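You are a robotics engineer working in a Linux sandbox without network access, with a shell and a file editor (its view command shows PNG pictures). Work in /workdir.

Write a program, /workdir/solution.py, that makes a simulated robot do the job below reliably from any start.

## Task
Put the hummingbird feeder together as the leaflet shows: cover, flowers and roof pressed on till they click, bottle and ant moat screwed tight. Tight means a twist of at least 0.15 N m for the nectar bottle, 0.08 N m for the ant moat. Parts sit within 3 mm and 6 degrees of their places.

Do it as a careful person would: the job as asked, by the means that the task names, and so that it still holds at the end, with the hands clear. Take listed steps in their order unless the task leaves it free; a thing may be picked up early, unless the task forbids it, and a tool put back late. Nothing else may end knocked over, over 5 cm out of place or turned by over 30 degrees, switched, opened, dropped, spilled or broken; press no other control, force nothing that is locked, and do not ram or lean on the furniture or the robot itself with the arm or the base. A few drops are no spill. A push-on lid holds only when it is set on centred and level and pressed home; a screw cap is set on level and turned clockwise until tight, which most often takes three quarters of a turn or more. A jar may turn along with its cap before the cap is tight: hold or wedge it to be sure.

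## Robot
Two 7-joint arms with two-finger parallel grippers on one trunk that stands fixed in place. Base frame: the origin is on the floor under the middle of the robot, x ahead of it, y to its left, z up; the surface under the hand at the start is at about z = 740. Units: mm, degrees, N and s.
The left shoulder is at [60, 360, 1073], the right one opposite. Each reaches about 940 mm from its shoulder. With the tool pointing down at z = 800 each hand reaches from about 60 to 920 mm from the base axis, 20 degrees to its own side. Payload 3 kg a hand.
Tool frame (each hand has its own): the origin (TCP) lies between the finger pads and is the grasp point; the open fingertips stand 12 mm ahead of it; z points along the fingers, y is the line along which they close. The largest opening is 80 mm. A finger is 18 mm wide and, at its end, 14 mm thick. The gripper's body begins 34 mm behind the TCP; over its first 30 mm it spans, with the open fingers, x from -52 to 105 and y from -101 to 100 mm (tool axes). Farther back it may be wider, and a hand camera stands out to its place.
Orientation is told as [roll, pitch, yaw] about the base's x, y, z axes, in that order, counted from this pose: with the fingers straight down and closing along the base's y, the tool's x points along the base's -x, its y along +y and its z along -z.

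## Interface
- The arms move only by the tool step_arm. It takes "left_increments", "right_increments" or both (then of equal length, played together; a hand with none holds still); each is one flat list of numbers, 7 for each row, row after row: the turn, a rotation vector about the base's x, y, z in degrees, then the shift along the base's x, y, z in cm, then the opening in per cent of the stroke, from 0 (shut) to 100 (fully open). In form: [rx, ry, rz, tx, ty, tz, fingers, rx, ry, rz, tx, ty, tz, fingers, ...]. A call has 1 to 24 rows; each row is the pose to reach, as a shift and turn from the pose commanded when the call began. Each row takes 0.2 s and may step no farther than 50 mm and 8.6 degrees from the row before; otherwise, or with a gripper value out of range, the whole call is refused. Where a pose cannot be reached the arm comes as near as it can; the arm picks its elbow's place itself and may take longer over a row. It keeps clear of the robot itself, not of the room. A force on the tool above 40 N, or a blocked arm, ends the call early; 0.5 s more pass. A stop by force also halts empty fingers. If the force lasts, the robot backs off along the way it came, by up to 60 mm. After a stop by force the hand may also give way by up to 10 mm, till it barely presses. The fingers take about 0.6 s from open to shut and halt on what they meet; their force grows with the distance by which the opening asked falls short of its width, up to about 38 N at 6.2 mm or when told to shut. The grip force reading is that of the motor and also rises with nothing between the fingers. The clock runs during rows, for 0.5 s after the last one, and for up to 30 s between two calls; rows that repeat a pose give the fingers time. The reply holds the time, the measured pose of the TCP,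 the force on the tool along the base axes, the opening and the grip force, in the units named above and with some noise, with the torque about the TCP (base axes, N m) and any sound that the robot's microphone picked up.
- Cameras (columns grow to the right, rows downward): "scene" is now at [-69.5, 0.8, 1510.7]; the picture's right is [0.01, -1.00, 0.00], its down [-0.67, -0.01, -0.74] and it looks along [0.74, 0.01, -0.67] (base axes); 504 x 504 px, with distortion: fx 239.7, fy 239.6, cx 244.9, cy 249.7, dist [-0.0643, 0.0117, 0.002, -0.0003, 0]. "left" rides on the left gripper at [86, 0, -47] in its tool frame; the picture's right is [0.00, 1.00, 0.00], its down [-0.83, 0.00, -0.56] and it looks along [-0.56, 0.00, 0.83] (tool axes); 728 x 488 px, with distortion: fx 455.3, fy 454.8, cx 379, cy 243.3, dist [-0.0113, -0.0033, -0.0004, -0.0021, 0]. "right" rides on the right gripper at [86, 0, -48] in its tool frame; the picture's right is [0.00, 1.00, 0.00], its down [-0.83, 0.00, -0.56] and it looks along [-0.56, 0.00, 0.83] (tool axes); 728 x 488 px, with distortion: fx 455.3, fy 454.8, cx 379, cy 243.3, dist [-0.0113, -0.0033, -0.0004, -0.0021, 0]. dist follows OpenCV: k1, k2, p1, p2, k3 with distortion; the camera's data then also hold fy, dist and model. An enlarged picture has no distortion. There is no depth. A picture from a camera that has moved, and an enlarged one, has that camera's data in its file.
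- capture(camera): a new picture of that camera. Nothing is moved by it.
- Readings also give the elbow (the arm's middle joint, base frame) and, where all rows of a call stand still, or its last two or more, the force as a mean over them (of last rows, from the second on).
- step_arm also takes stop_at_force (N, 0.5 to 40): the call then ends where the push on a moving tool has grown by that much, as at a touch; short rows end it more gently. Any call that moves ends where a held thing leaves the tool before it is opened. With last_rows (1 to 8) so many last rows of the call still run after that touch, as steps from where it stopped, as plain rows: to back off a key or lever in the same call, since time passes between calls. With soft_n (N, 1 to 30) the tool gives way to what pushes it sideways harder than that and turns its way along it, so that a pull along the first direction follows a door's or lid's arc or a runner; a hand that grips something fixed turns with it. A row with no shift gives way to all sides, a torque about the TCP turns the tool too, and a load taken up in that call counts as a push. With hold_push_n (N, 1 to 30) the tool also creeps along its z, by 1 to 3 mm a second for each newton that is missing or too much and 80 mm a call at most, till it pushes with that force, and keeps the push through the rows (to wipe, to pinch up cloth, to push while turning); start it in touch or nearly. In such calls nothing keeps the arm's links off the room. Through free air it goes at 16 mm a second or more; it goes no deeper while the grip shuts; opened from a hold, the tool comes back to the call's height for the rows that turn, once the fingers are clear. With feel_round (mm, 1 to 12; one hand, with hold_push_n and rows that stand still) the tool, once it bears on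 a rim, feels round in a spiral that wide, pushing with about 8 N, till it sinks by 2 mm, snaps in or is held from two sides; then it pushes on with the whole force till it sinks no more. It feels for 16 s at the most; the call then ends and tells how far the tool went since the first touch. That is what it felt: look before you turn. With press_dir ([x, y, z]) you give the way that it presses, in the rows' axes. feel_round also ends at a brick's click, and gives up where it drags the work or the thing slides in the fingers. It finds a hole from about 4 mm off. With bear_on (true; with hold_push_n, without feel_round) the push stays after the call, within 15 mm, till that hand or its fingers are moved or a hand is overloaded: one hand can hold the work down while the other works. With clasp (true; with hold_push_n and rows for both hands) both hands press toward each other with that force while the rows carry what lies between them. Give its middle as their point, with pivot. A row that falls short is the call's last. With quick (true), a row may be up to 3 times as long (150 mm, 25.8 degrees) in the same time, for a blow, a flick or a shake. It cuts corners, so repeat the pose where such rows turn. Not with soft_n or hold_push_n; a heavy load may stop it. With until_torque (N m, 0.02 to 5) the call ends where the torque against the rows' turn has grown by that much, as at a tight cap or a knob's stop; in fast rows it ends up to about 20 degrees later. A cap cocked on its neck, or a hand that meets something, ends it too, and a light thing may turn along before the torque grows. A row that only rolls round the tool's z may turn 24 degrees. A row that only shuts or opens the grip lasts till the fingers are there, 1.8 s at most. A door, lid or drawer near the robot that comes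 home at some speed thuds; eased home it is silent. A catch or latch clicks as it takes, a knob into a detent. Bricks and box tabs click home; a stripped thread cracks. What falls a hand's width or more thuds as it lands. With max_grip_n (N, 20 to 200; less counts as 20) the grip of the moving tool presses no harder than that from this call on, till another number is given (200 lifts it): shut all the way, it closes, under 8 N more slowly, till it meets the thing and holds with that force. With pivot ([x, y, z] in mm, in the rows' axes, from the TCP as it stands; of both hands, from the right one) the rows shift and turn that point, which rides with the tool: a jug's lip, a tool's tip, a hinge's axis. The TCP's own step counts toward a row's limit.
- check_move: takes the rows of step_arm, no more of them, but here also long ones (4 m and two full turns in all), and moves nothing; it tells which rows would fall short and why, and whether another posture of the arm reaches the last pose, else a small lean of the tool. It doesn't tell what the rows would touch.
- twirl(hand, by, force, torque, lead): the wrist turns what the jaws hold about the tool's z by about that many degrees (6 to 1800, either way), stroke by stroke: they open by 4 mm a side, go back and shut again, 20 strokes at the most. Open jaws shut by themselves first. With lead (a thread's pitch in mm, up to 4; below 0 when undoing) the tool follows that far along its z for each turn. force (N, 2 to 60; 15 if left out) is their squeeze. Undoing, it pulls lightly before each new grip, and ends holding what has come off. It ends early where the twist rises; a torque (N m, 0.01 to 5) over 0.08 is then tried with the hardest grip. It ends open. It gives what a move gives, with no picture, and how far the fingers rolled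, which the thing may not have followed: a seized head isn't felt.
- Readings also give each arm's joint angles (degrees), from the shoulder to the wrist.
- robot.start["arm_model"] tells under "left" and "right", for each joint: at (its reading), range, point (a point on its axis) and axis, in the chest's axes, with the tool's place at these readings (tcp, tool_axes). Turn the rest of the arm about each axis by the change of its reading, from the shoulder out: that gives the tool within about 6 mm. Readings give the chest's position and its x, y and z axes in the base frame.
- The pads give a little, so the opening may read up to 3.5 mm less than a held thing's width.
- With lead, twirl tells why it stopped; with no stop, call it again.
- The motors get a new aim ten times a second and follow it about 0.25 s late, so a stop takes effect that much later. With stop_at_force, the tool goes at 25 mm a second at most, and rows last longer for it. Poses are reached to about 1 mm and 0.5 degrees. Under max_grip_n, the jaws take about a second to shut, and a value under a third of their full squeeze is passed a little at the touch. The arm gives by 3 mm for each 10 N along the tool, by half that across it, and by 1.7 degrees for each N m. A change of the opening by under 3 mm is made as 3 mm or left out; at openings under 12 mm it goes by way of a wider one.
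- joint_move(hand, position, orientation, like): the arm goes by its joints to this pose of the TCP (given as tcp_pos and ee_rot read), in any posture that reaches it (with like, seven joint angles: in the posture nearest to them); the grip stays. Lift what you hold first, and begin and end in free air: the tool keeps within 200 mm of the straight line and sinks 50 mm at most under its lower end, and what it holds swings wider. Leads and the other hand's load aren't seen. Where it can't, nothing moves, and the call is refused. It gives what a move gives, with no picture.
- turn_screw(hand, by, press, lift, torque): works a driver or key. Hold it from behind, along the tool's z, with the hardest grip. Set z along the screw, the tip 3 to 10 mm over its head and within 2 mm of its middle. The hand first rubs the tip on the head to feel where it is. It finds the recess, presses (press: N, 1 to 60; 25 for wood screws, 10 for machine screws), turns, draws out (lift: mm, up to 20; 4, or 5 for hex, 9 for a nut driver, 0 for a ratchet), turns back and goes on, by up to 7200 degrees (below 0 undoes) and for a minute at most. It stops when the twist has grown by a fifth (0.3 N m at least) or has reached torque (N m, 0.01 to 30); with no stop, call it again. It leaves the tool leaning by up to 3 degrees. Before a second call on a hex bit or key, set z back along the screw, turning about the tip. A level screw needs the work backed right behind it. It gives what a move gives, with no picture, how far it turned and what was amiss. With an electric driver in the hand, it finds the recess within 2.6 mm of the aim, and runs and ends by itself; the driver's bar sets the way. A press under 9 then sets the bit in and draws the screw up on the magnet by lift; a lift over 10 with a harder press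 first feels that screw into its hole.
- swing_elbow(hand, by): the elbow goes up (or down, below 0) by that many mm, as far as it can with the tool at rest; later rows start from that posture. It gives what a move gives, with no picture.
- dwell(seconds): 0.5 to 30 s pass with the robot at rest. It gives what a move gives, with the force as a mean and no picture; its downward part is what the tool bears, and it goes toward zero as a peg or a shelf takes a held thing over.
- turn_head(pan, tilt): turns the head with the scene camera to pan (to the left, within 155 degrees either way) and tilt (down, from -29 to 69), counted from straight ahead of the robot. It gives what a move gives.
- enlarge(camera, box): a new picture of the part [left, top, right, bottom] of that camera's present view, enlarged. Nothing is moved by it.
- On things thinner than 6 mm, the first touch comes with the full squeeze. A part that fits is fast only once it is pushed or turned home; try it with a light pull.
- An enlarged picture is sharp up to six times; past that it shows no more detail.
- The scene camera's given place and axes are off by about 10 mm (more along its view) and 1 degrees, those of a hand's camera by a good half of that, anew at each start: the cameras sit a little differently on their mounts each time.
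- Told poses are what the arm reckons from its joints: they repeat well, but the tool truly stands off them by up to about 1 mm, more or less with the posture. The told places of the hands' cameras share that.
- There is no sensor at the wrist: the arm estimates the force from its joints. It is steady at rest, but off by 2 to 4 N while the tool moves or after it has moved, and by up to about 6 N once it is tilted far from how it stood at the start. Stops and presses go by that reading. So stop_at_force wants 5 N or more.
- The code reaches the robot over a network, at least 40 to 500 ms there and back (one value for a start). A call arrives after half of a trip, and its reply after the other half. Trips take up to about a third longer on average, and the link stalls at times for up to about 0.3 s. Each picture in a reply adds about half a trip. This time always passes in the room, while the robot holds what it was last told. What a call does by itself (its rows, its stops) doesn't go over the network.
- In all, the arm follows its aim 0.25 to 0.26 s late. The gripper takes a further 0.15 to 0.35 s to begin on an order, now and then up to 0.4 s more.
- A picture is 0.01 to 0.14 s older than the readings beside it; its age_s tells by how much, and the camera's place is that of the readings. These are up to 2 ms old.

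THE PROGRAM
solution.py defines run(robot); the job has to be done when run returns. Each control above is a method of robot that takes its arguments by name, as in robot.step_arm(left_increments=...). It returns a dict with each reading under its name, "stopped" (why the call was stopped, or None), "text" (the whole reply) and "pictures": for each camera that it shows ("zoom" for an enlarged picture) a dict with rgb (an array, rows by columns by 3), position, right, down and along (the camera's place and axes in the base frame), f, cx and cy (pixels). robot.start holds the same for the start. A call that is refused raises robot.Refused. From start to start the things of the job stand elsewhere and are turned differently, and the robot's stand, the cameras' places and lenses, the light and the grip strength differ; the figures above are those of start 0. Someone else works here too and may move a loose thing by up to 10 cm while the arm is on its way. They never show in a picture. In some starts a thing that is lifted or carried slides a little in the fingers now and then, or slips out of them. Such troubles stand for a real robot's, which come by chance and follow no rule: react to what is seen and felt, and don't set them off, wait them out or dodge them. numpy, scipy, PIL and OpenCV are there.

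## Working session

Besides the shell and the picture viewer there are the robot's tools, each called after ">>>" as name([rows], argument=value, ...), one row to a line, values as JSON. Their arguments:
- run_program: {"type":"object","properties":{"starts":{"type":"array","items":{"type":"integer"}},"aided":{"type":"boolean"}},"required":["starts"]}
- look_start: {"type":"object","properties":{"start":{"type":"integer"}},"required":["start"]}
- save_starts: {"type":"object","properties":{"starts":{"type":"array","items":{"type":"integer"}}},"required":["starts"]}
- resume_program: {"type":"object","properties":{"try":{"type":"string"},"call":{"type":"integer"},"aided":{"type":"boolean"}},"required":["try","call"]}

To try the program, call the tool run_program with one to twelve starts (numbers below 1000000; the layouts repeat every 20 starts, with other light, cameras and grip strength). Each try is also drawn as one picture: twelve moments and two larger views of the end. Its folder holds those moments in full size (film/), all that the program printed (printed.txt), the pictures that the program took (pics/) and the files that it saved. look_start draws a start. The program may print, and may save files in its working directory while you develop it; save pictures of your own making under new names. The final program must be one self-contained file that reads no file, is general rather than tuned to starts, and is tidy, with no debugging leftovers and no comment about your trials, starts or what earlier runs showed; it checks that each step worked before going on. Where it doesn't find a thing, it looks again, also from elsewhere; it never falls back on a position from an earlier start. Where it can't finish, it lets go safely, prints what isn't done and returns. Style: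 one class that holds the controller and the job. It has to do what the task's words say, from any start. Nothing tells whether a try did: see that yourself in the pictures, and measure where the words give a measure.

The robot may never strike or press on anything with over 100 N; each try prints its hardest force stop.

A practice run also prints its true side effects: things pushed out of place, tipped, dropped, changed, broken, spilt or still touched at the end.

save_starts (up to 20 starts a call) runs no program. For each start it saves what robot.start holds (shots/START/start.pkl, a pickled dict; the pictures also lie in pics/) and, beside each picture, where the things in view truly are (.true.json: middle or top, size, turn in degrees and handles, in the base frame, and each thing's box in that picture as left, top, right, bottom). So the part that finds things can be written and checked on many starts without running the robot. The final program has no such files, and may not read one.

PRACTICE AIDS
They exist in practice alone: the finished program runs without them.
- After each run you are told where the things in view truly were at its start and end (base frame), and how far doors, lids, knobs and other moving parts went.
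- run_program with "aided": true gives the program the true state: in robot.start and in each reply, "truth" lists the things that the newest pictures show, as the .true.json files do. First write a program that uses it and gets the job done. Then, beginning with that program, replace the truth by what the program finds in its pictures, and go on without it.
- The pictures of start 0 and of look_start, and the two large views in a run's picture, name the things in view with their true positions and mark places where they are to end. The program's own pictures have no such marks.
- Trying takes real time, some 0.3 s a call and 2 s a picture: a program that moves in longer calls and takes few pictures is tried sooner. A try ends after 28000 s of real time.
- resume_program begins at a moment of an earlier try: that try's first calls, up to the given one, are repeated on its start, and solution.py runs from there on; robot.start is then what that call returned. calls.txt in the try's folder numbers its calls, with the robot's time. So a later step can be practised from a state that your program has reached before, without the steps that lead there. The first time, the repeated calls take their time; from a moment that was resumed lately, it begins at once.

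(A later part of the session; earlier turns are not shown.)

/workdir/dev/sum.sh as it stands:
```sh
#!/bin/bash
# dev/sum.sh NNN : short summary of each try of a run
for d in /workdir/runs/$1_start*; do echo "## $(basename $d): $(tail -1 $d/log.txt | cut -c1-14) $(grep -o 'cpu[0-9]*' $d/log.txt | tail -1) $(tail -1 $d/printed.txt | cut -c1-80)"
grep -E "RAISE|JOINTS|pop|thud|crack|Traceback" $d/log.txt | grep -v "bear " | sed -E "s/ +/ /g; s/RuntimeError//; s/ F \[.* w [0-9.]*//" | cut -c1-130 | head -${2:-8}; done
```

>>> run_program(starts=[139,140,141,142,143,144,145,146,147,148,149,150])

```text
start 139: the program ran to its end; ended at 990 s after 489 calls; force stops 0; side effects: none; picture: runs/051_start139/film.png
truly, at the start (base frame, mm): feeder basin middle [629.0, 205.0, 757.0], turned -76.0 degrees; perch ring middle [625.0, 551.0, 757.0], turned -104.0 degrees; neck washer middle [523.0, 427.0, 754.0], turned -104.0 degrees; feeder cover middle [686.0, -17.0, 762.0], turned -98.0 degrees; feeder flower middle [565.0, 36.0, 759.0], turned -98.0 degrees; feeder flower middle [380.0, -47.0, 752.0], turned 7.0 degrees; feeder flower middle [534.0, -147.0, 755.0], turned 156.0 degrees; feeder flower middle [415.0, 26.0, 752.0], turned 95.0 degrees; feeder flower middle [535.0, -185.0, 759.0], turned -6.0 degrees; nectar bottle middle [686.0, -128.0, 808.0], turned -98.0 degrees; copper roof middle [644.0, 397.0, 769.0], turned -104.0 degrees; ant moat middle [617.0, -190.0, 775.0], turned -98.0 degrees; flower tray middle [631.0, -86.0, 751.0], turned -98.0 degrees; feeder leaflet middle [908.0, 260.0, 873.0], turned -92.0 degrees; perch tray middle [615.0, 508.0, 748.0], turned -104.0 degrees
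truly, at the end (base frame, mm): feeder basin middle [446.0, 177.0, 757.0], turned 179.0 degrees; perch ring middle [447.0, 177.0, 756.0], turned -90.0 degrees; neck washer middle [446.0, 177.0, 785.0], turned -121.0 degrees; feeder cover middle [446.0, 177.0, 786.0], turned -86.0 degrees; feeder flower middle [406.0, 175.0, 788.0], turned -18.0 degrees; feeder flower middle [480.0, 156.0, 788.0], turned -160.0 degrees; feeder flower middle [431.0, 214.0, 788.0], turned 88.0 degrees; feeder flower middle [436.0, 139.0, 788.0], turned -19.0 degrees; nectar bottle middle [446.0, 177.0, 851.0], turned -157.0 degrees; copper roof middle [446.0, 177.0, 928.0], turned -4.0 degrees; ant moat middle [446.0, 177.0, 970.0], turned 38.0 degrees; perch tray middle [615.0, 508.0, 748.0], turned -104.0 degrees; yellow t-shirt middle [560.0, 852.0, 762.0], its own corners (two of the hem, then the upper outer ends) [[583.0, 801.0, 743.0], [554.0, 856.0, 742.0], [622.0, 884.0, 741.0], [445.0, 808.0, 741.0]], the middle of its top edge [525.0, 897.0, 742.0], 22% lying open
The feeder is assembled.

start 140: the program ran to its end; ended at 973 s after 483 calls; force stops 0; side effects: none; picture: runs/051_start140/film.png
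truly, at the start (base frame, mm): feeder basin middle [689.0, 187.0, 757.0], turned -169.0 degrees; perch ring middle [701.0, 520.0, 757.0], turned -78.0 degrees; neck washer middle [662.0, 364.0, 754.0], turned -78.0 degrees; feeder cover middle [769.0, -64.0, 762.0], turned -96.0 degrees; feeder flower middle [647.0, -13.0, 759.0], turned -96.0 degrees; feeder flower middle [659.0, -88.0, 756.0], turned 50.0 degrees; feeder flower middle [518.0, -128.0, 752.0], turned -80.0 degrees; feeder flower middle [471.0, -43.0, 752.0], turned -101.0 degrees; feeder flower middle [623.0, -236.0, 759.0], turned -4.0 degrees; nectar bottle middle [772.0, -175.0, 808.0], turned -96.0 degrees; copper roof middle [784.0, 389.0, 769.0], turned -78.0 degrees; ant moat middle [705.0, -238.0, 775.0], turned -96.0 degrees; flower tray middle [716.0, -133.0, 751.0], turned -96.0 degrees
truly, at the end (base frame, mm): feeder basin middle [495.0, 128.0, 757.0], turned 50.0 degrees; perch ring middle [495.0, 128.0, 756.0], turned -128.0 degrees; neck washer middle [495.0, 129.0, 785.0], turned -160.0 degrees; feeder cover middle [495.0, 128.0, 786.0], turned -57.0 degrees; feeder flower middle [505.0, 89.0, 788.0], turned -55.0 degrees; feeder flower middle [461.0, 106.0, 788.0], turned 9.0 degrees; feeder flower middle [509.0, 165.0, 788.0], turned -44.0 degrees; feeder flower middle [535.0, 126.0, 788.0], turned -171.0 degrees; feeder flower middle [464.0, 153.0, 788.0], turned 87.0 degrees; nectar bottle middle [495.0, 128.0, 851.0], turned -143.0 degrees; copper roof middle [495.0, 128.0, 928.0], turned 17.0 degrees; ant moat middle [495.0, 128.0, 970.0], turned 77.0 degrees; yellow t-shirt middle [660.0, 802.0, 762.0], its own corners (two of the hem, then the upper outer ends) [[683.0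, 751.0, 743.0], [654.0, 806.0, 742.0], [722.0, 834.0, 741.0], [545.0, 758.0, 741.0]], the middle of its top edge [625.0, 847.0, 742.0], 22% lying open
The feeder is assembled.

start 141: the program ran to its end; ended at 1027 s after 468 calls; force stops 0; side effects: none; picture: runs/051_start141/film.png
truly, at the start (base frame, mm): feeder basin middle [621.0, 231.0, 757.0], turned -5.0 degrees; perch ring middle [627.0, 580.0, 757.0], turned -92.0 degrees; neck washer middle [553.0, 437.0, 754.0], turned -92.0 degrees; feeder cover middle [655.0, -5.0, 762.0], turned -90.0 degrees; feeder flower middle [528.0, 32.0, 759.0], turned -90.0 degrees; feeder flower middle [379.0, -65.0, 752.0], turned -34.0 degrees; feeder flower middle [351.0, -123.0, 752.0], turned 99.0 degrees; feeder flower middle [431.0, -30.0, 752.0], turned 178.0 degrees; feeder flower middle [528.0, -192.0, 759.0], turned 2.0 degrees; nectar bottle middle [670.0, -115.0, 808.0], turned -90.0 degrees; copper roof middle [678.0, 434.0, 769.0], turned -92.0 degrees; ant moat middle [610.0, -185.0, 775.0], turned -90.0 degrees; flower tray middle [610.0, -80.0, 751.0], turned -90.0 degrees; perch tray middle [626.0, 535.0, 748.0], turned -92.0 degrees; feeder leaflet middle [898.0, 200.0, 873.0], turned -84.0 degrees
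truly, at the end (base frame, mm): feeder basin middle [421.0, 191.0, 757.0], turned -111.0 degrees; perch ring middle [421.0, 191.0, 756.0], turned -83.0 degrees; neck washer middle [421.0, 193.0, 784.0], turned -120.0 degrees; feeder cover middle [421.0, 191.0, 786.0], turned -81.0 degrees; feeder flower middle [456.0, 173.0, 788.0], turned -7.0 degrees; feeder flower middle [403.0, 227.0, 788.0], turned -69.0 degrees; feeder flower middle [381.0, 185.0, 788.0], turned -153.0 degrees; feeder flower middle [414.0, 152.0, 788.0], turned 56.0 degrees; nectar bottle middle [421.0, 191.0, 851.0], turned -171.0 degrees; copper roof middle [421.0, 191.0, 928.0], turned -46.0 degrees; ant moat middle [421.0, 191.0, 970.0], turned 47.0 degrees; perch tray middle [626.0, 535.0, 748.0], turned -92.0 degrees; yellow t-shirt middle [560.0, 852.0, 762.0], its own corners (two of the hem, then the upper outer ends) [[583.0, 801.0, 743.0], [554.0, 856.0, 742.0], [622.0, 884.0, 741.0], [445.0, 808.0, 741.0]], the middle of its top edge [525.0, 897.0, 742.0], 22% lying open
The feeder is assembled.

start 142: the program ran to its end; ended at 1060 s after 494 calls; force stops 0; side effects: none; picture: runs/051_start142/film.png
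truly, at the start (base frame, mm): feeder basin middle [631.0, 241.0, 757.0], turned 157.0 degrees; perch ring middle [596.0, 596.0, 757.0], turned -89.0 degrees; neck washer middle [527.0, 451.0, 754.0], turned -89.0 degrees; feeder cover middle [652.0, 1.0, 762.0], turned -88.0 degrees; feeder flower middle [524.0, 34.0, 759.0], turned -88.0 degrees; feeder flower middle [469.0, 22.0, 752.0], turned -111.0 degrees; feeder flower middle [463.0, -157.0, 751.0], turned 23.0 degrees; feeder flower middle [473.0, -82.0, 752.0], turned 126.0 degrees; feeder flower middle [530.0, -190.0, 759.0], turned 4.0 degrees; nectar bottle middle [670.0, -109.0, 808.0], turned -88.0 degrees; copper roof middle [652.0, 452.0, 769.0], turned -89.0 degrees; ant moat middle [612.0, -180.0, 775.0], turned -88.0 degrees; flower tray middle [609.0, -75.0, 751.0], turned -88.0 degrees; perch tray middle [596.0, 551.0, 748.0], turned -89.0 degrees; feeder leaflet middle [917.0, 231.0, 873.0], turned -97.0 degrees
truly, at the end (base frame, mm): feeder basin middle [424.0, 191.0, 757.0], turned 24.0 degrees; perch ring middle [425.0, 190.0, 756.0], turned -103.0 degrees; neck washer middle [424.0, 192.0, 784.0], turned -146.0 degrees; feeder cover middle [424.0, 191.0, 786.0], turned -110.0 degrees; feeder flower middle [462.0, 202.0, 788.0], turned -32.0 degrees; feeder flower middle [386.0, 205.0, 788.0], turned -32.0 degrees; feeder flower middle [446.0, 158.0, 788.0], turned -38.0 degrees; feeder flower middle [399.0, 160.0, 788.0], turned 103.0 degrees; feeder flower middle [425.0, 231.0, 788.0], turned 40.0 degrees; nectar bottle middle [424.0, 191.0, 851.0], turned -167.0 degrees; copper roof middle [424.0, 191.0, 928.0], turned -45.0 degrees; ant moat middle [424.0, 191.0, 970.0],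 turned 47.0 degrees; perch tray middle [596.0, 551.0, 748.0], turned -89.0 degrees; yellow t-shirt middle [560.0, 852.0, 762.0], its own corners (two of the hem, then the upper outer ends) [[583.0, 801.0, 743.0], [554.0, 856.0, 742.0], [622.0, 884.0, 741.0], [445.0, 808.0, 741.0]], the middle of its top edge [525.0, 897.0, 742.0], 22% lying open
Mishap: the arm was stopped on its way.
The feeder is assembled.

start 143: the program ran to its end; ended at 1089 s after 522 calls; force stops 0; side effects: none; picture: runs/051_start143/film.png
truly, at the start (base frame, mm): feeder basin middle [746.0, 196.0, 757.0], turned -112.0 degrees; perch ring middle [734.0, 524.0, 757.0], turned -94.0 degrees; neck washer middle [654.0, 384.0, 754.0], turned -94.0 degrees; feeder cover middle [763.0, -51.0, 762.0], turned -93.0 degrees; feeder flower middle [638.0, -7.0, 759.0], turned -93.0 degrees; feeder flower middle [454.0, -99.0, 752.0], turned 138.0 degrees; feeder flower middle [659.0, -166.0, 755.0], turned -16.0 degrees; feeder flower middle [603.0, -179.0, 756.0], turned -129.0 degrees; feeder flower middle [627.0, -231.0, 759.0], turned -1.0 degrees; nectar bottle middle [772.0, -161.0, 808.0], turned -93.0 degrees; copper roof middle [779.0, 375.0, 769.0], turned -94.0 degrees; ant moat middle [709.0, -228.0, 775.0], turned -93.0 degrees; flower tray middle [714.0, -123.0, 751.0], turned -93.0 degrees; perch tray middle [731.0, 479.0, 748.0], turned -94.0 degrees; feeder leaflet middle [1029.0, 222.0, 873.0], turned -89.0 degrees
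truly, at the end (base frame, mm): feeder basin middle [480.0, 73.0, 757.0], turned -60.0 degrees; perch ring middle [480.0, 72.0, 756.0], turned 54.0 degrees; neck washer middle [481.0, 73.0, 784.0], turned 26.0 degrees; feeder cover middle [480.0, 73.0, 786.0], turned 134.0 degrees; feeder flower middle [515.0, 54.0, 788.0], turned 169.0 degrees; feeder flower middle [441.0, 68.0, 788.0], turned 33.0 degrees; feeder flower middle [463.0, 109.0, 788.0], turned -104.0 degrees; feeder flower middle [509.0, 101.0, 788.0], turned -51.0 degrees; feeder flower middle [473.0, 34.0, 788.0], turned 150.0 degrees; nectar bottle middle [480.0, 73.0, 851.0], turned 36.0 degrees; copper roof middle [480.0, 73.0, 928.0], turned -6.0 degrees; ant moat middle [480.0, 73.0, 970.0], turned 80.0 degrees; yellow t-shirt middle [660.0, 802.0, 762.0], its own corners (two of the hem, then the upper outer ends) [[683.0, 751.0, 743.0], [654.0, 806.0, 742.0], [722.0, 834.0, 741.0], [545.0, 758.0, 741.0]], the middle of its top edge [625.0, 847.0, 742.0], 22% lying open
The feeder is assembled.

start 144: the program ran to its end; ended at 1052 s after 482 calls; force stops 0; side effects: none; picture: runs/051_start144/film.png
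truly, at the start (base frame, mm): feeder basin middle [765.0, 192.0, 757.0], turned 100.0 degrees; perch ring middle [740.0, 530.0, 757.0], turned -91.0 degrees; neck washer middle [668.0, 386.0, 754.0], turned -91.0 degrees; feeder cover middle [764.0, -51.0, 762.0], turned -89.0 degrees; feeder flower middle [636.0, -16.0, 759.0], turned -89.0 degrees; feeder flower middle [528.0, -60.0, 752.0], turned -70.0 degrees; feeder flower middle [606.0, -123.0, 756.0], turned -156.0 degrees; feeder flower middle [652.0, -155.0, 755.0], turned 5.0 degrees; feeder flower middle [641.0, -240.0, 759.0], turned 3.0 degrees; nectar bottle middle [781.0, -161.0, 808.0], turned -89.0 degrees; copper roof middle [793.0, 384.0, 769.0], turned -91.0 degrees; ant moat middle [722.0, -232.0, 775.0], turned -89.0 degrees; flower tray middle [720.0, -127.0, 751.0], turned -89.0 degrees; perch tray middle [739.0, 485.0, 748.0], turned -91.0 degrees; feeder leaflet middle [999.0, 176.0, 873.0], turned -92.0 degrees
truly, at the end (base frame, mm): feeder basin middle [464.0, 77.0, 757.0], turned -28.0 degrees; perch ring middle [465.0, 76.0, 756.0], turned -125.0 degrees; neck washer middle [465.0, 76.0, 785.0], turned -146.0 degrees; feeder cover middle [464.0, 77.0, 786.0], turned -36.0 degrees; feeder flower middle [426.0, 89.0, 788.0], turned -1.0 degrees; feeder flower middle [464.0, 117.0, 788.0], turned -21.0 degrees; feeder flower middle [441.0, 44.0, 788.0], turned 136.0 degrees; feeder flower middle [488.0, 44.0, 788.0], turned 20.0 degrees; feeder flower middle [502.0, 89.0, 788.0], turned -7.0 degrees; nectar bottle middle [464.0, 77.0, 851.0], turned -129.0 degrees; copper roof middle [464.0, 77.0, 928.0], turned -2.0 degrees; ant moat middle [464.0, 77.0, 970.0], turned 85.0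 degrees; yellow t-shirt middle [660.0, 802.0, 762.0], its own corners (two of the hem, then the upper outer ends) [[683.0, 751.0, 743.0], [654.0, 806.0, 742.0], [722.0, 834.0, 741.0], [545.0, 758.0, 741.0]], the middle of its top edge [625.0, 847.0, 742.0], 22% lying open
The feeder is assembled.

start 145: the program ran to its end; ended at 1352 s after 568 calls; force stops 0; side effects: none; picture: runs/051_start145/film.png
truly, at the start (base frame, mm): feeder basin middle [703.0, 182.0, 757.0], turned 5.0 degrees; perch ring middle [629.0, 538.0, 757.0], turned -93.0 degrees; neck washer middle [551.0, 397.0, 754.0], turned -93.0 degrees; feeder cover middle [655.0, -55.0, 762.0], turned -90.0 degrees; feeder flower middle [528.0, -18.0, 759.0], turned -90.0 degrees; feeder flower middle [394.0, -113.0, 752.0], turned -41.0 degrees; feeder flower middle [557.0, -67.0, 756.0], turned 165.0 degrees; feeder flower middle [377.0, -201.0, 752.0], turned -33.0 degrees; feeder flower middle [528.0, -242.0, 759.0], turned 2.0 degrees; nectar bottle middle [670.0, -165.0, 808.0], turned -90.0 degrees; copper roof middle [676.0, 390.0, 769.0], turned -93.0 degrees; ant moat middle [610.0, -235.0, 775.0], turned -90.0 degrees; flower tray middle [610.0, -130.0, 751.0], turned -90.0 degrees; perch tray middle [627.0, 493.0, 748.0], turned -93.0 degrees; feeder leaflet middle [921.0, 278.0, 873.0], turned -98.0 degrees
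truly, at the end (base frame, mm): feeder basin middle [488.0, 178.0, 757.0], turned 70.0 degrees; perch ring middle [487.0, 179.0, 756.0], turned 61.0 degrees; neck washer middle [489.0, 178.0, 785.0], turned 44.0 degrees; feeder cover middle [488.0, 178.0, 786.0], turned 101.0 degrees; feeder flower middle [452.0, 195.0, 788.0], turned 106.0 degrees; feeder flower middle [461.0, 149.0, 788.0], turned 133.0 degrees; feeder flower middle [527.0, 185.0, 788.0], turned -13.0 degrees; feeder flower middle [493.0, 218.0, 788.0], turned 173.0 degrees; feeder flower middle [507.0, 143.0, 788.0], turned -117.0 degrees; nectar bottle middle [488.0, 178.0, 851.0], turned 43.0 degrees; copper roof middle [488.0, 178.0, 928.0], turned 6.0 degrees; ant moat middle [488.0, 178.0, 970.0], turned 84.0 degrees; yellow t-shirt middle [560.0, 802.0, 762.0], its own corners (two of the hem, then the upper outer ends) [[583.0, 751.0, 743.0], [554.0, 806.0, 742.0], [622.0, 834.0, 741.0], [445.0, 758.0, 741.0]], the middle of its top edge [525.0, 847.0, 742.0], 22% lying open; perch tray middle [627.0, 493.0, 748.0], turned -93.0 degrees
Mishap: the flower is not where it was seen.
Mishap: the flower needs another grip.
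Mishap: the flower needs another grip.
Mishap: the flower needs another grip.
The feeder is assembled.

start 146: the program ran to its end; ended at 1213 s after 544 calls; force stops 0; side effects: none; picture: runs/051_start146/film.png
truly, at the start (base frame, mm): feeder basin middle [631.0, 134.0, 757.0], turned -166.0 degrees; perch ring middle [581.0, 474.0, 757.0], turned -75.0 degrees; neck washer middle [551.0, 315.0, 754.0], turned -75.0 degrees; feeder cover middle [655.0, -105.0, 762.0], turned -90.0 degrees; feeder flower middle [528.0, -68.0, 759.0], turned -90.0 degrees; feeder flower middle [406.0, -125.0, 752.0], turned -14.0 degrees; feeder flower middle [436.0, -203.0, 752.0], turned 42.0 degrees; feeder flower middle [560.0, -200.0, 756.0], turned 107.0 degrees; feeder flower middle [528.0, -292.0, 759.0], turned 2.0 degrees; nectar bottle middle [670.0, -215.0, 808.0], turned -90.0 degrees; copper roof middle [672.0, 348.0, 769.0], turned -75.0 degrees; ant moat middle [610.0, -285.0, 775.0], turned -90.0 degrees; feeder leaflet middle [904.0, 138.0, 873.0], turned -91.0 degrees; perch tray middle [593.0, 430.0, 748.0], turned -75.0 degrees; flower tray middle [610.0, -180.0, 751.0], turned -90.0 degrees
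truly, at the end (base frame, mm): feeder basin middle [456.0, 113.0, 757.0], turned 97.0 degrees; perch ring middle [458.0, 113.0, 756.0], turned -103.0 degrees; neck washer middle [456.0, 113.0, 785.0], turned 13.0 degrees; feeder cover middle [456.0, 113.0, 786.0], turned -66.0 degrees; feeder flower middle [419.0, 97.0, 788.0], turned -144.0 degrees; feeder flower middle [476.0, 148.0, 788.0], turned -1.0 degrees; feeder flower middle [495.0, 104.0, 788.0], turned -175.0 degrees; feeder flower middle [460.0, 73.0, 788.0], turned -128.0 degrees; feeder flower middle [429.0, 143.0, 788.0], turned 77.0 degrees; nectar bottle middle [456.0, 113.0, 851.0], turned -134.0 degrees; copper roof middle [456.0, 113.0, 928.0], turned 42.0 degrees; ant moat middle [456.0, 113.0, 970.0], turned 92.0 degrees; yellow t-shirt middle [560.0, 752.0, 762.0], its own corners (two of the hem, then the upper outer ends) [[583.0, 701.0, 743.0], [554.0, 756.0, 742.0], [622.0, 784.0, 741.0], [445.0, 708.0, 741.0]], the middle of its top edge [525.0, 797.0, 742.0], 22% lying open; perch tray middle [593.0, 430.0, 748.0], turned -75.0 degrees
Mishap: the flower is not where it was seen.
Mishap: the arm was stopped on its way.
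Mishap: the flower needs another grip.
Mishap: the arm was stopped on its way.
The feeder is assembled.

start 147: the program ran to its end; ended at 951 s after 474 calls; force stops 0; side effects: none; picture: runs/051_start147/film.png
truly, at the start (base frame, mm): feeder basin middle [598.0, 163.0, 757.0], turned -19.0 degrees; perch ring middle [620.0, 493.0, 757.0], turned -83.0 degrees; neck washer middle [567.0, 341.0, 754.0], turned -83.0 degrees; feeder cover middle [655.0, -55.0, 762.0], turned -90.0 degrees; feeder flower middle [528.0, -18.0, 759.0], turned -90.0 degrees; feeder flower middle [457.0, -52.0, 751.0], turned -123.0 degrees; feeder flower middle [554.0, -142.0, 756.0], turned 33.0 degrees; feeder flower middle [335.0, -84.0, 752.0], turned 143.0 degrees; feeder flower middle [528.0, -242.0, 759.0], turned 2.0 degrees; nectar bottle middle [670.0, -165.0, 808.0], turned -90.0 degrees; copper roof middle [691.0, 355.0, 769.0], turned -83.0 degrees; ant moat middle [610.0, -235.0, 775.0], turned -90.0 degrees; flower tray middle [610.0, -130.0, 751.0], turned -90.0 degrees; perch tray middle [625.0, 448.0, 748.0], turned -83.0 degrees; feeder leaflet middle [943.0, 201.0, 873.0], turned -92.0 degrees
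truly, at the end (base frame, mm): feeder basin middle [449.0, 165.0, 757.0], turned -128.0 degrees; perch ring middle [449.0, 163.0, 756.0], turned -101.0 degrees; neck washer middle [450.0, 165.0, 784.0], turned -144.0 degrees; feeder cover middle [449.0, 165.0, 786.0], turned -78.0 degrees; feeder flower middle [486.0, 148.0, 788.0], turned -71.0 degrees; feeder flower middle [445.0, 125.0, 788.0], turned -177.0 degrees; feeder flower middle [429.0, 199.0, 788.0], turned 30.0 degrees; feeder flower middle [476.0, 194.0, 788.0], turned 157.0 degrees; feeder flower middle [410.0, 156.0, 788.0], turned -20.0 degrees; nectar bottle middle [449.0, 165.0, 851.0], turned -130.0 degrees; copper roof middle [449.0, 165.0, 928.0], turned 32.0 degrees; ant moat middle [449.0, 165.0, 970.0], turned 91.0 degrees; yellow t-shirt middle [560.0, 802.0, 762.0], its own corners (two of the hem, then the upper outer ends) [[583.0, 751.0, 743.0], [554.0, 806.0, 742.0], [622.0, 834.0, 741.0], [445.0, 758.0, 741.0]], the middle of its top edge [525.0, 847.0, 742.0], 22% lying open; perch tray middle [625.0, 448.0, 748.0], turned -83.0 degrees
The feeder is assembled.

start 148: the program ran to its end; ended at 1262 s after 572 calls; force stops 6, the hardest at 59 N; side effects: none; picture: runs/051_start148/film.png
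truly, at the start (base frame, mm): feeder basin middle [763.0, 211.0, 757.0], turned 38.0 degrees; perch ring middle [724.0, 586.0, 757.0], turned -99.0 degrees; neck washer middle [633.0, 453.0, 754.0], turned -99.0 degrees; feeder cover middle [755.0, -5.0, 762.0], turned -90.0 degrees; feeder flower middle [628.0, 32.0, 759.0], turned -90.0 degrees; feeder flower middle [447.0, -35.0, 752.0], turned 142.0 degrees; feeder flower middle [607.0, -29.0, 756.0], turned 7.0 degrees; feeder flower middle [657.0, -123.0, 755.0], turned -10.0 degrees; feeder flower middle [628.0, -192.0, 759.0], turned 2.0 degrees; nectar bottle middle [770.0, -115.0, 808.0], turned -90.0 degrees; copper roof middle [756.0, 434.0, 769.0], turned -99.0 degrees; ant moat middle [710.0, -185.0, 775.0], turned -90.0 degrees; flower tray middle [710.0, -80.0, 751.0], turned -90.0 degrees; perch tray middle [717.0, 541.0, 748.0], turned -99.0 degrees
truly, at the end (base frame, mm): feeder basin middle [512.0, 119.0, 757.0], turned 114.0 degrees; perch ring middle [511.0, 119.0, 756.0], turned 86.0 degrees; neck washer middle [513.0, 119.0, 785.0], turned 57.0 degrees; feeder cover middle [512.0, 119.0, 786.0], turned 142.0 degrees; feeder flower middle [511.0, 79.0, 788.0], turned 97.0 degrees; feeder flower middle [474.0, 108.0, 788.0], turned 53.0 degrees; feeder flower middle [537.0, 150.0, 788.0], turned 82.0 degrees; feeder flower middle [490.0, 152.0, 788.0], turned -72.0 degrees; feeder flower middle [550.0, 105.0, 788.0], turned -75.0 degrees; nectar bottle middle [512.0, 119.0, 851.0], turned 17.0 degrees; copper roof middle [512.0, 119.0, 928.0], turned 1.0 degrees; ant moat middle [512.0, 119.0, 970.0], turned 87.0 degrees
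Mishap: the arm was stopped on its way.
Mishap: the arm was stopped on its way.
Mishap: the arm was stopped on its way.
Mishap: the arm was stopped on its way.
Mishap: the arm was stopped on its way.
Mishap: the arm was stopped on its way.
Mishap: the fingers met something at the flower.
Mishap: the bottle is not where it was seen.
The feeder is assembled.

start 149: the program ran to its end; ended at 1109 s after 503 calls; force stops 0; side effects: none; picture: runs/051_start149/film.png
truly, at the start (base frame, mm): feeder basin middle [614.0, 151.0, 757.0], turned 37.0 degrees; perch ring middle [672.0, 540.0, 757.0], turned -87.0 degrees; neck washer middle [611.0, 391.0, 754.0], turned -87.0 degrees; feeder cover middle [739.0, -57.0, 762.0], turned -91.0 degrees; feeder flower middle [613.0, -18.0, 759.0], turned -91.0 degrees; feeder flower middle [432.0, -184.0, 752.0], turned 15.0 degrees; feeder flower middle [594.0, -179.0, 756.0], turned 177.0 degrees; feeder flower middle [455.0, -36.0, 752.0], turned -58.0 degrees; feeder flower middle [610.0, -242.0, 759.0], turned 1.0 degrees; nectar bottle middle [753.0, -167.0, 808.0], turned -91.0 degrees; copper roof middle [735.0, 398.0, 769.0], turned -87.0 degrees; ant moat middle [692.0, -236.0, 775.0], turned -91.0 degrees; flower tray middle [693.0, -131.0, 751.0], turned -91.0 degrees
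truly, at the end (base frame, mm): feeder basin middle [475.0, 132.0, 757.0], turned 115.0 degrees; perch ring middle [476.0, 131.0, 756.0], turned 78.0 degrees; neck washer middle [474.0, 132.0, 785.0], turned 56.0 degrees; feeder cover middle [475.0, 132.0, 786.0], turned 157.0 degrees; feeder flower middle [491.0, 169.0, 788.0], turned 78.0 degrees; feeder flower middle [441.0, 111.0, 788.0], turned -172.0 degrees; feeder flower middle [445.0, 158.0, 788.0], turned 158.0 degrees; feeder flower middle [484.0, 93.0, 788.0], turned -143.0 degrees; feeder flower middle [515.0, 128.0, 788.0], turned -60.0 degrees; nectar bottle middle [475.0, 132.0, 851.0], turned 44.0 degrees; copper roof middle [475.0, 132.0, 928.0], turned 13.0 degrees; ant moat middle [475.0, 132.0, 970.0], turned 88.0 degrees; yellow t-shirt middle [610.0, 802.0, 762.0], its own corners (two of the hem, then the upper outer ends) [[633.0, 751.0, 743.0], [604.0, 806.0, 742.0], [672.0, 834.0, 741.0], [495.0, 758.0, 741.0]], the middle of its top edge [575.0, 847.0, 742.0], 22% lying open; perch tray middle [675.0, 495.0, 748.0], turned -87.0 degrees
The feeder is assembled.

start 150: the program ran to its end; ended at 1050 s after 502 calls; force stops 0; side effects: none; picture: runs/051_start150/film.png
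truly, at the start (base frame, mm): feeder basin middle [605.0, 176.0, 757.0], turned -7.0 degrees; perch ring middle [681.0, 519.0, 757.0], turned -86.0 degrees; neck washer middle [622.0, 370.0, 754.0], turned -86.0 degrees; feeder cover middle [705.0, -55.0, 762.0], turned -90.0 degrees; feeder flower middle [578.0, -18.0, 759.0], turned -90.0 degrees; feeder flower middle [474.0, -106.0, 752.0], turned -36.0 degrees; feeder flower middle [511.0, -37.0, 751.0], turned -37.0 degrees; feeder flower middle [605.0, -116.0, 755.0], turned -43.0 degrees; feeder flower middle [578.0, -242.0, 759.0], turned 2.0 degrees; nectar bottle middle [720.0, -165.0, 808.0], turned -90.0 degrees; copper roof middle [747.0, 379.0, 769.0], turned -86.0 degrees; ant moat middle [660.0, -235.0, 775.0], turned -90.0 degrees; flower tray middle [660.0, -130.0, 751.0], turned -90.0 degrees; perch tray middle [684.0, 475.0, 748.0], turned -86.0 degrees; feeder leaflet middle [955.0, 206.0, 873.0], turned -96.0 degrees
truly, at the end (base frame, mm): feeder basin middle [454.0, 150.0, 757.0], turned -129.0 degrees; perch ring middle [454.0, 149.0, 756.0], turned -115.0 degrees; neck washer middle [453.0, 150.0, 784.0], turned -143.0 degrees; feeder cover middle [454.0, 150.0, 786.0], turned -92.0 degrees; feeder flower middle [442.0, 188.0, 788.0], turned -51.0 degrees; feeder flower middle [487.0, 172.0, 788.0], turned -62.0 degrees; feeder flower middle [440.0, 112.0, 788.0], turned -62.0 degrees; feeder flower middle [485.0, 125.0, 788.0], turned 76.0 degrees; feeder flower middle [414.0, 151.0, 788.0], turned 123.0 degrees; nectar bottle middle [454.0, 150.0, 851.0], turned -136.0 degrees; copper roof middle [454.0, 150.0, 928.0], turned 9.0 degrees; ant moat middle [454.0, 150.0, 970.0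], turned 90.0 degrees; yellow t-shirt middle [610.0, 802.0, 762.0], its own corners (two of the hem, then the upper outer ends) [[633.0, 751.0, 743.0], [604.0, 806.0, 742.0], [672.0, 834.0, 741.0], [495.0, 758.0, 741.0]], the middle of its top edge [575.0, 847.0, 742.0], 22% lying open
The feeder is assembled.
```

```bash
cd /workdir; dev/sum.sh 051 6; for s in 139 141; do grep -c "snap" runs/051_start$s/log.txt; grep "measure" runs/051_start$s/log.txt | grep flower | cut -c1-120 | tail -2; done
```

```text
## 051_start139:  984.2 c488  = cpu222 The feeder is assembled.
 328.6 c161 JOINTS [136.8, 8.8, -104.9, 160.6, 21.7, 23.4, -9.6]
 330.7 c162 JOINTS [146.3, 52.6, -127.3, 147.6, 40.3, 75.3, -28.7]
 335.5 c163 JOINTS joint_move [39.3, -31.4, -11.7, 150.5, -7.1, 60.6, -39.0]
## 051_start140:  963.7 c481  = cpu209 The feeder is assembled.
## 051_start141: 1020.7 c467  = cpu209 The feeder is assembled.
## 051_start142: 1053.9 c493  = cpu226 The feeder is assembled.
 482.7 c218 RAISE move ('the arm was stopped on its way')
 775.1 c353 JOINTS [-136.3, -57.5, 124.7, 110.0, 63.4, 50.6, -28.1]
 776.9 c354 JOINTS [-136.5, -57.2, 124.9, 110.1, 63.9, 50.4, -28.4]
## 051_start143: 1079.9 c520  = cpu248 The feeder is assembled.
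 794.4 c368 JOINTS [-136.9, 56.8, 127.8, 153.8, -42.8, 74.8, -1.8]
 795.8 c369 JOINTS [-146.4, 55.8, 127.0, 150.4, -42.7, 76.0, 9.7]
 846.3 c400 JOINTS [-146.2, 56.2, 128.0, 149.4, -42.0, 77.4, 9.5]
 851.9 c401 JOINTS joint_move [-6.4, -35.4, -19.1, 152.4, -12.1, 62.0, -34.9]
## 051_start144: 1042.5 c480  = cpu242 The feeder is assembled.
## 051_start145: 1342.3 c566  = cpu356 The feeder is assembled.
 311.9 c138 RAISE fetch ('the flower is not where it was seen')
 497.1 c206 RAISE hover ('the flower needs another grip')
 562.0 c221 RAISE hover ('the flower needs another grip')
 630.0 c236 RAISE hover ('the flower needs another grip')
 737.4 c282 JOINTS [-150.3, 50.2, 121.3, 143.9, -43.1, 73.6, -2.2]
1039.5 c417 JOINTS [-150.1, 50.9, 122.3, 143.1, -42.7, 75.2, -2.1]
## 051_start146: 1203.9 c542  = cpu366 The feeder is assembled.
 252.1 c112 RAISE fetch ('the flower is not where it was seen')
 462.0 c199 RAISE move ('the arm was stopped on its way')
 547.6 c218 RAISE hover ('the flower needs another grip')
 643.7 c249 RAISE move ('the arm was stopped on its way')
## 051_start147:  942.0 c472  = cpu213 The feeder is assembled.
## 051_start148: 1253.7 c570  = cpu376 The feeder is assembled.
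 425.6 c189 RAISE move ('the arm was stopped on its way')
 452.1 c195 RAISE move ('the arm was stopped on its way')
 480.3 c201 RAISE move ('the arm was stopped on its way')
 499.4 c207 RAISE move ('the arm was stopped on its way')
 514.0 c211 RAISE move ('the arm was stopped on its way')
 533.0 c215 RAISE move ('the arm was stopped on its way')
## 051_start149: 1099.6 c501  = cpu216 The feeder is assembled.
 793.9 c351 JOINTS [-137.2, 53.2, 131.3, 155.7, -39.2, 70.5, -7.0]
 795.6 c352 JOINTS [-147.5, 55.0, 127.5, 150.6, -41.9, 75.0, 8.6]
 848.2 c381 JOINTS [-147.2, 55.4, 128.6, 149.7, -41.1, 76.5, 8.6]
 854.2 c382 JOINTS joint_move [-6.4, -35.4, -18.8, 152.4, -12.4, 61.9, -34.6]
## 051_start150: 1041.3 c500  = cpu261 The feeder is assembled.
 341.8 c150 JOINTS [-144.4, 55.2, 130.8, 155.5, -40.3, 72.6, 0.6]
 342.9 c151 JOINTS [-146.6, 55.3, 127.3, 150.2, -42.5, 76.0, 9.2]
 489.5 c213 JOINTS [-146.3, 55.9, 128.3, 149.2, -41.9, 77.6, 9.1]
 495.1 c214 JOINTS joint_move [-6.3, -35.4, -19.0, 152.5, -12.5, 61.8, -34.7]
12
 371.1 c182    measure True [-0.1 -0.3  0.2] flower [407.4 149.6 776.2] T1.2 y-4 m0.85
 424.1 c200    measure True [ 0.6 -0.9  1.2] flower [452.9 146.7 777.2] T2.6 y-2 m0.78
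10
 378.1 c166    measure True [-0.3 -0.3  0.1] flower [412.3 165.7 776.2] T1.2 y-1 m0.91
 412.3 c183    measure True [ 0.2 -0.3  0.8] flower [459.9 171.2 776.9] T0.4 y8 m0.85
```

```bash
cd /workdir && n=$(grep -n RAISE runs/051_start148/log.txt | head -1 | cut -d: -f1); sed -n "$((n-14)),$((n+52))p" runs/051_start148/log.txt | sed -E "s/ +/ /g" | cut -c1-230
```

```text
 393.7 c182 LOOK 44 right [463.2 111.1 905.5] tw-40 sl0 j7 10.7 cpu157
 393.7 c182 feeder True cover [493. 119.6 768. ] T0.0 y-12 m0.86 merit 0.72
 393.7 c182 measure True [-0.4 -0.2 0.9] flower [456.6 103. 776.9] T0.5 y-17 m0.86
 393.7 c182 ===== plug_in flower
 393.7 c182 plan left flower [ 648. -125. 747.5] T50.6 y168 m0.89 cost28.5 open40 slant9 pitch48 gz22.1 tw-92
 414.8 c186 LOOK 45 left [ 661.6 -102.3 875.6] tw-93 sl10 j7 -148.2 cpu167
 414.8 c186 observe True flower [ 648.1 -124.6 746.5] T51.1 y169 m0.91
 414.8 c186 observe True moat [ 710.9 -184. 743.8] T0.0 y-0 m0.89
 414.8 c186 observe True flower tray [711.2 -79.6 740.1] T0.0 y-0 m0.67
 414.8 c186 plan left flower [ 648.1 -124.6 746.5] T51.1 y169 m0.91 cost25.7 open40 slant10 pitch48 gz22.1 tw-91
 420.8 c188 LOOK 46 left [ 667.3 -114.4 818.4] tw-91 sl11 j7 -146.6 cpu172
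 420.8 c188 observe True flower [ 648.2 -124.8 746.5] T50.6 y169 m0.90
 420.8 c188 plan left flower [ 648.2 -124.7 746.5] T50.9 y169 m0.90 cost25.6 open40 slant10 pitch48 gz22.1 tw-91
 425.6 c189 ARM left {} [669.2, -113.5, 818.4] [10.2, 3.3, -171.4] F [0.9, 1.5, -1.7] M [-0.21, 0.07, -0.03] w 40.0 ['stopped in row 2 (left hand): the force on the tool passed its limit at 48 N (the readings are from after the st
 425.6 c189 RAISE move RuntimeError('the arm was stopped on its way')
 427.2 c190 plan left flower [ 648.2 -124.7 746.5] T50.9 y169 m0.90 cost37.6 open40 slant10 pitch48 gz22.1 tw-91
 437.2 c192 LOOK 47 left [ 661.6 -101.3 874.8] tw-92 sl10 j7 -146.6 cpu184
 437.2 c192 observe True flower [ 648.2 -125.1 746.6] T50.9 y168 m0.92
 437.2 c192 observe True moat [ 710.8 -184.5 744. ] T0.0 y0 m0.88
 437.2 c192 observe True flower tray [711.3 -80.2 740.1] T0.0 y-0 m0.65
 437.2 c192 plan left flower [ 648.2 -125.1 746.6] T50.9 y168 m0.92 cost37.5 open40 slant10 pitch48 gz22.1 tw-91
 445.4 c194 LOOK 48 left [ 667.3 -114. 818.5] tw-90 sl11 j7 -146.2 cpu191
 445.4 c194 observe True flower [ 648.5 -125. 746.5] T50.7 y169 m0.91
 445.4 c194 plan left flower [ 648.4 -125.1 746.6] T50.8 y169 m0.91 cost37.6 open40 slant10 pitch48 gz22.1 tw-91
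 452.1 c195 ARM left {} [670.4, -112.5, 818.4] [10.4, 3.1, -170.8] F [1.4, 0.9, 0.1] M [-0.17, 0.15, -0.23] w 40.0 ['stopped in row 2 (left hand): the force on the tool passed its limit at 47 N (the readings are from after the sto
 452.1 c195 RAISE move RuntimeError('the arm was stopped on its way')
 453.7 c196 plan left flower [ 648.4 -125.1 746.6] T50.8 y169 m0.91 cost48.9 open35 slant22 pitch36 gz23.5 tw-104
 466.4 c198 LOOK 49 left [686. -84.8 868.1] tw-107 sl22 j7 -162.4 cpu207
 466.4 c198 observe True flower [ 649.4 -125.6 747.1] T49.5 y170 m0.85
 466.4 c198 observe False moat [ 710.8 -184.5 744. ] T0.0 y0 m0.88
 466.4 c198 FORGET moat [ 710.8 -184.5 744. ] T0.0 y0 m0.88
 466.4 c198 observe False flower tray [711.3 -80.2 740.1] T0.0 y-0 m0.65
 466.4 c198 plan left flower [ 649.4 -125.6 747.1] T49.5 y170 m0.85 cost36.8 open40 slant1 pitch48 gz18.1 tw-80
 476.4 c200 LOOK 50 left [ 669.7 -123.7 818.5] tw-78 sl4 j7 -129.5 cpu215
 476.4 c200 observe True flower [ 648.7 -125.6 747.1] T50.9 y169 m0.91
 476.4 c200 plan left flower [ 648.9 -125.7 747. ] T50.4 y169 m0.91 cost36.1 open40 slant2 pitch48 gz18.1 tw-80
 480.3 c201 ARM left {} [672.6, -124.7, 816.0] [1.9, 5.1, -162.1] F [1.4, 0.8, -4.0] M [-0.19, 0.14, -0.04] w 40.0 ['stopped in row 2 (left hand): the force on the tool passed its limit at 58 N (the readings are from after the sto
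 480.3 c201 RAISE move RuntimeError('the arm was stopped on its way')
 481.9 c202 plan right flower [ 648.9 -125.7 747. ] T50.4 y169 m0.91 cost32.6 open40 slant22 pitch30 gz24.1 tw-38
 494.6 c206 LOOK 51 right [ 704.7 -121.9 868.3] tw-37 sl22 j7 -1.1 cpu220
 494.6 c206 observe True flower [ 648.4 -126.6 746.4] T49.2 y171 m0.83
 494.6 c206 observe True flower tray [710.3 -83.5 740.2] T0.0 y-0 m0.50
 494.6 c206 plan right flower [ 648.4 -126.6 746.4] T49.2 y171 m0.83 cost30.2 open40 slant21 pitch30 gz24.1 tw-40
 499.4 c207 ARM right {} [697.3, -119.9, 844.2] [7.7, 13.5, 26.1] F [-3.0, -2.5, 4.6] M [0.28, -0.18, -0.09] w 40.0 ['stopped in row 4 (right hand): the force on the tool passed its limit at 59 N (the readings are from after the s
 499.4 c207 RAISE move RuntimeError('the arm was stopped on its way')
 500.9 c208 plan right flower [ 648.4 -126.6 746.4] T49.2 y171 m0.83 cost42.2 open40 slant21 pitch30 gz24.1 tw-40
 507.2 c210 LOOK 52 right [ 701.3 -124.9 868.7] tw-39 sl20 j7 0.4 cpu229
 507.2 c210 observe True flower [ 648.4 -126.6 746.5] T49.3 y171 m0.82
 507.2 c210 observe False flower tray [710.3 -83.5 740.2] T0.0 y-0 m0.50
 507.2 c210 plan right flower [ 648.4 -126.6 746.5] T49.3 y171 m0.82 cost42.2 open40 slant21 pitch30 gz24.1 tw-39
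 514.0 c211 ARM right {} [695.3, -121.7, 844.0] [7.9, 13.9, 25.6] F [-1.5, -1.5, 5.8] M [-0.02, -0.03, -0.11] w 40.0 ['stopped in row 4 (right hand): the force on the tool passed its limit at 51 N (the readings are from after the 
 514.0 c211 RAISE move RuntimeError('the arm was stopped on its way')
 515.5 c212 plan right flower [ 648.4 -126.6 746.5] T49.3 y171 m0.82 cost50.1 open40 slant19 pitch30 gz20.6 tw-51
 525.2 c214 LOOK 53 right [ 697.1 -113.8 866. ] tw-50 sl19 j7 12.0 cpu242
 525.2 c214 observe True flower [ 648.2 -126.4 747.8] T49.5 y169 m0.83
 525.2 c214 observe False flower tray [710.3 -83.5 740.2] T0.0 y-0 m0.50
 525.2 c214 plan right flower [ 648.2 -126.4 747.8] T49.5 y169 m0.83 cost49.5 open40 slant21 pitch30 gz24.1 tw-62
 533.0 c215 ARM right {} [687.8, -106.6, 839.1] [-6.9, 14.0, 7.8] F [-0.6, -2.1, -2.2] M [-0.02, 0.33, -0.03] w 40.0 ['stopped in row 4 (right hand): the force on the tool passed its limit at 54 N (the readings are from after the 
 533.0 c215 RAISE move RuntimeError('the arm was stopped on its way')
 534.6 c216 plan right flower [ 648.2 -126.4 747.8] T49.5 y169 m0.83 cost50.4 open35 slant18 pitch48 gz22.1 tw-29
 543.4 c218 LOOK 54 right [ 676.3 -156.5 872.4] tw-27 sl18 j7 -16.7 cpu255
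 543.4 c218 observe True flower [ 647.6 -127.4 748.6] T49.1 y168 m0.66
 543.4 c218 observe True flower tray [710. -82.7 740.3] T0.0 y-1 m0.59
 543.4 c218 plan right flower [ 647.6 -127.4 748.6] T49.1 y168 m0.66 cost42.3 open40 slant18 pitch48 gz22.1 tw-29
 549.3 c220 LOOK 55 right [ 665.1 -136.4 801.7] tw-28 sl18 j7 -16.3 cpu259
 549.3 c220 observe True flower [ 647.7 -127.5 747.2] T49.7 y152 m0.74
 549.3 c220 plan right flower [ 647.7 -127.4 747.5] T49.4 y153 m0.74 cost43.1 open40 slant18 pitch48 gz22.1 tw-28
```

```bash
cd /workdir && grep -n "bottle" runs/051_start148/log.txt | sed -E "s/ +/ /g" | cut -c1-170 | head -24; python3 - <<'E'
import cv2,numpy as np
ims=[cv2.resize(cv2.imread(f'runs/051_start148/v/{n:03d}.jpg'),None,fx=.7,fy=.7) for n in (45,46,49,51)]
cv2.imwrite('pics/a.png',np.vstack([np.hstack(ims[:2]),np.hstack(ims[2:])]))
E
```

```text
52: 139.0 c47 new bottle [ 828.9 -258.9 783.7] T92.4 y113 m0.71
337: 675.0 c283 ===== screw_on bottle
338: 675.0 c283 plan right bottle [ 828.9 -258.9 783.7] T92.4 y113 m0.71 cost29.6 open74 slant44 pitch48 gz112.0 tw42
340: 686.7 c287 observe False bottle [ 828.9 -258.9 783.7] T92.4 y113 m0.71
341: 686.7 c287 FORGET bottle [ 828.9 -258.9 783.7] T92.4 y113 m0.71
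342: 686.7 c287 RAISE fetch RuntimeError('the bottle is not where it was seen')
344: 692.5 c290 new bottle [ 771.9 -119. 745.4] T0.2 y-0 m0.69
346: 692.5 c290 plan right bottle [ 771.9 -119. 745.4] T0.2 y-0 m0.69 cost7.0 open74 slant0 pitch0 gz113.0 tw26
348: 705.3 c292 observe True bottle [ 770.8 -117.7 744.2] T0.0 y0 m0.66
351: 705.3 c292 plan right bottle [ 770.8 -117.7 744.2] T0.0 y0 m0.66 cost7.0 open74 slant0 pitch0 gz113.0 tw26
353: 710.6 c294 observe True bottle [ 770.8 -118.4 744.4] T0.0 y-0 m0.66
354: 710.6 c294 plan right bottle [ 770.8 -118. 744.4] T0.0 y0 m0.66 cost7.0 open74 slant0 pitch0 gz113.0 tw26
358: 723.1 c300 held True m0.49 bottle [493.7 121.7 854.5] T0.4 y0 m0.66 change [-0.1 -0.6 1.2] [-0.3 0. 0.2]
361: 730.6 c303 delivered bottle [493.9 121.1 797.9] T0.1 y0 m0.66 over seat [ 0. 0.3 10.9]
366: 737.2 c307 measure True [ 0.3 -0.1 9.3] bottle [495.6 121.8 796.3] T0.0 y-12 m0.55
378: 764.1 c320 measure True [0.3 0. 7.8] bottle [496.7 121.8 794.7] T0.1 y-15 m0.54
390: 791.7 c333 measure True [ 0.4 -0.1 6.5] bottle [498.6 121.6 793.5] T0.1 y-17 m0.55
402: 818.5 c346 measure True [ 0.3 -0.1 4.8] bottle [500.1 121.4 791.7] T0.0 y-20 m0.55
414: 845.8 c359 measure True [ 0.3 -0. 3.4] bottle [502.5 121.4 790.3] T0.1 y-23 m0.57
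426: 872.8 c372 measure True [ 0.3 -0.1 2. ] bottle [504.3 121.2 789. ] T0.1 y-26 m0.53
438: 900.3 c385 measure True [ 0.2 -0. 0.8] bottle [505.4 121. 787.7] T0.1 y-27 m0.53
450: 927.4 c398 measure True [ 0.2 -0.2 0.1] bottle [507.3 120.6 787.1] T0.0 y-20 m0.55
462: 954.3 c411 measure True [ 0.2 -0.1 0.1] bottle [509. 120.2 787.1] T0.1 y-46 m0.55
473: 973.9 c422 measure True [ 0.2 -0.1 0.2] bottle [509.3 120.5 787.2] T0.0 y-21 m0.56
```

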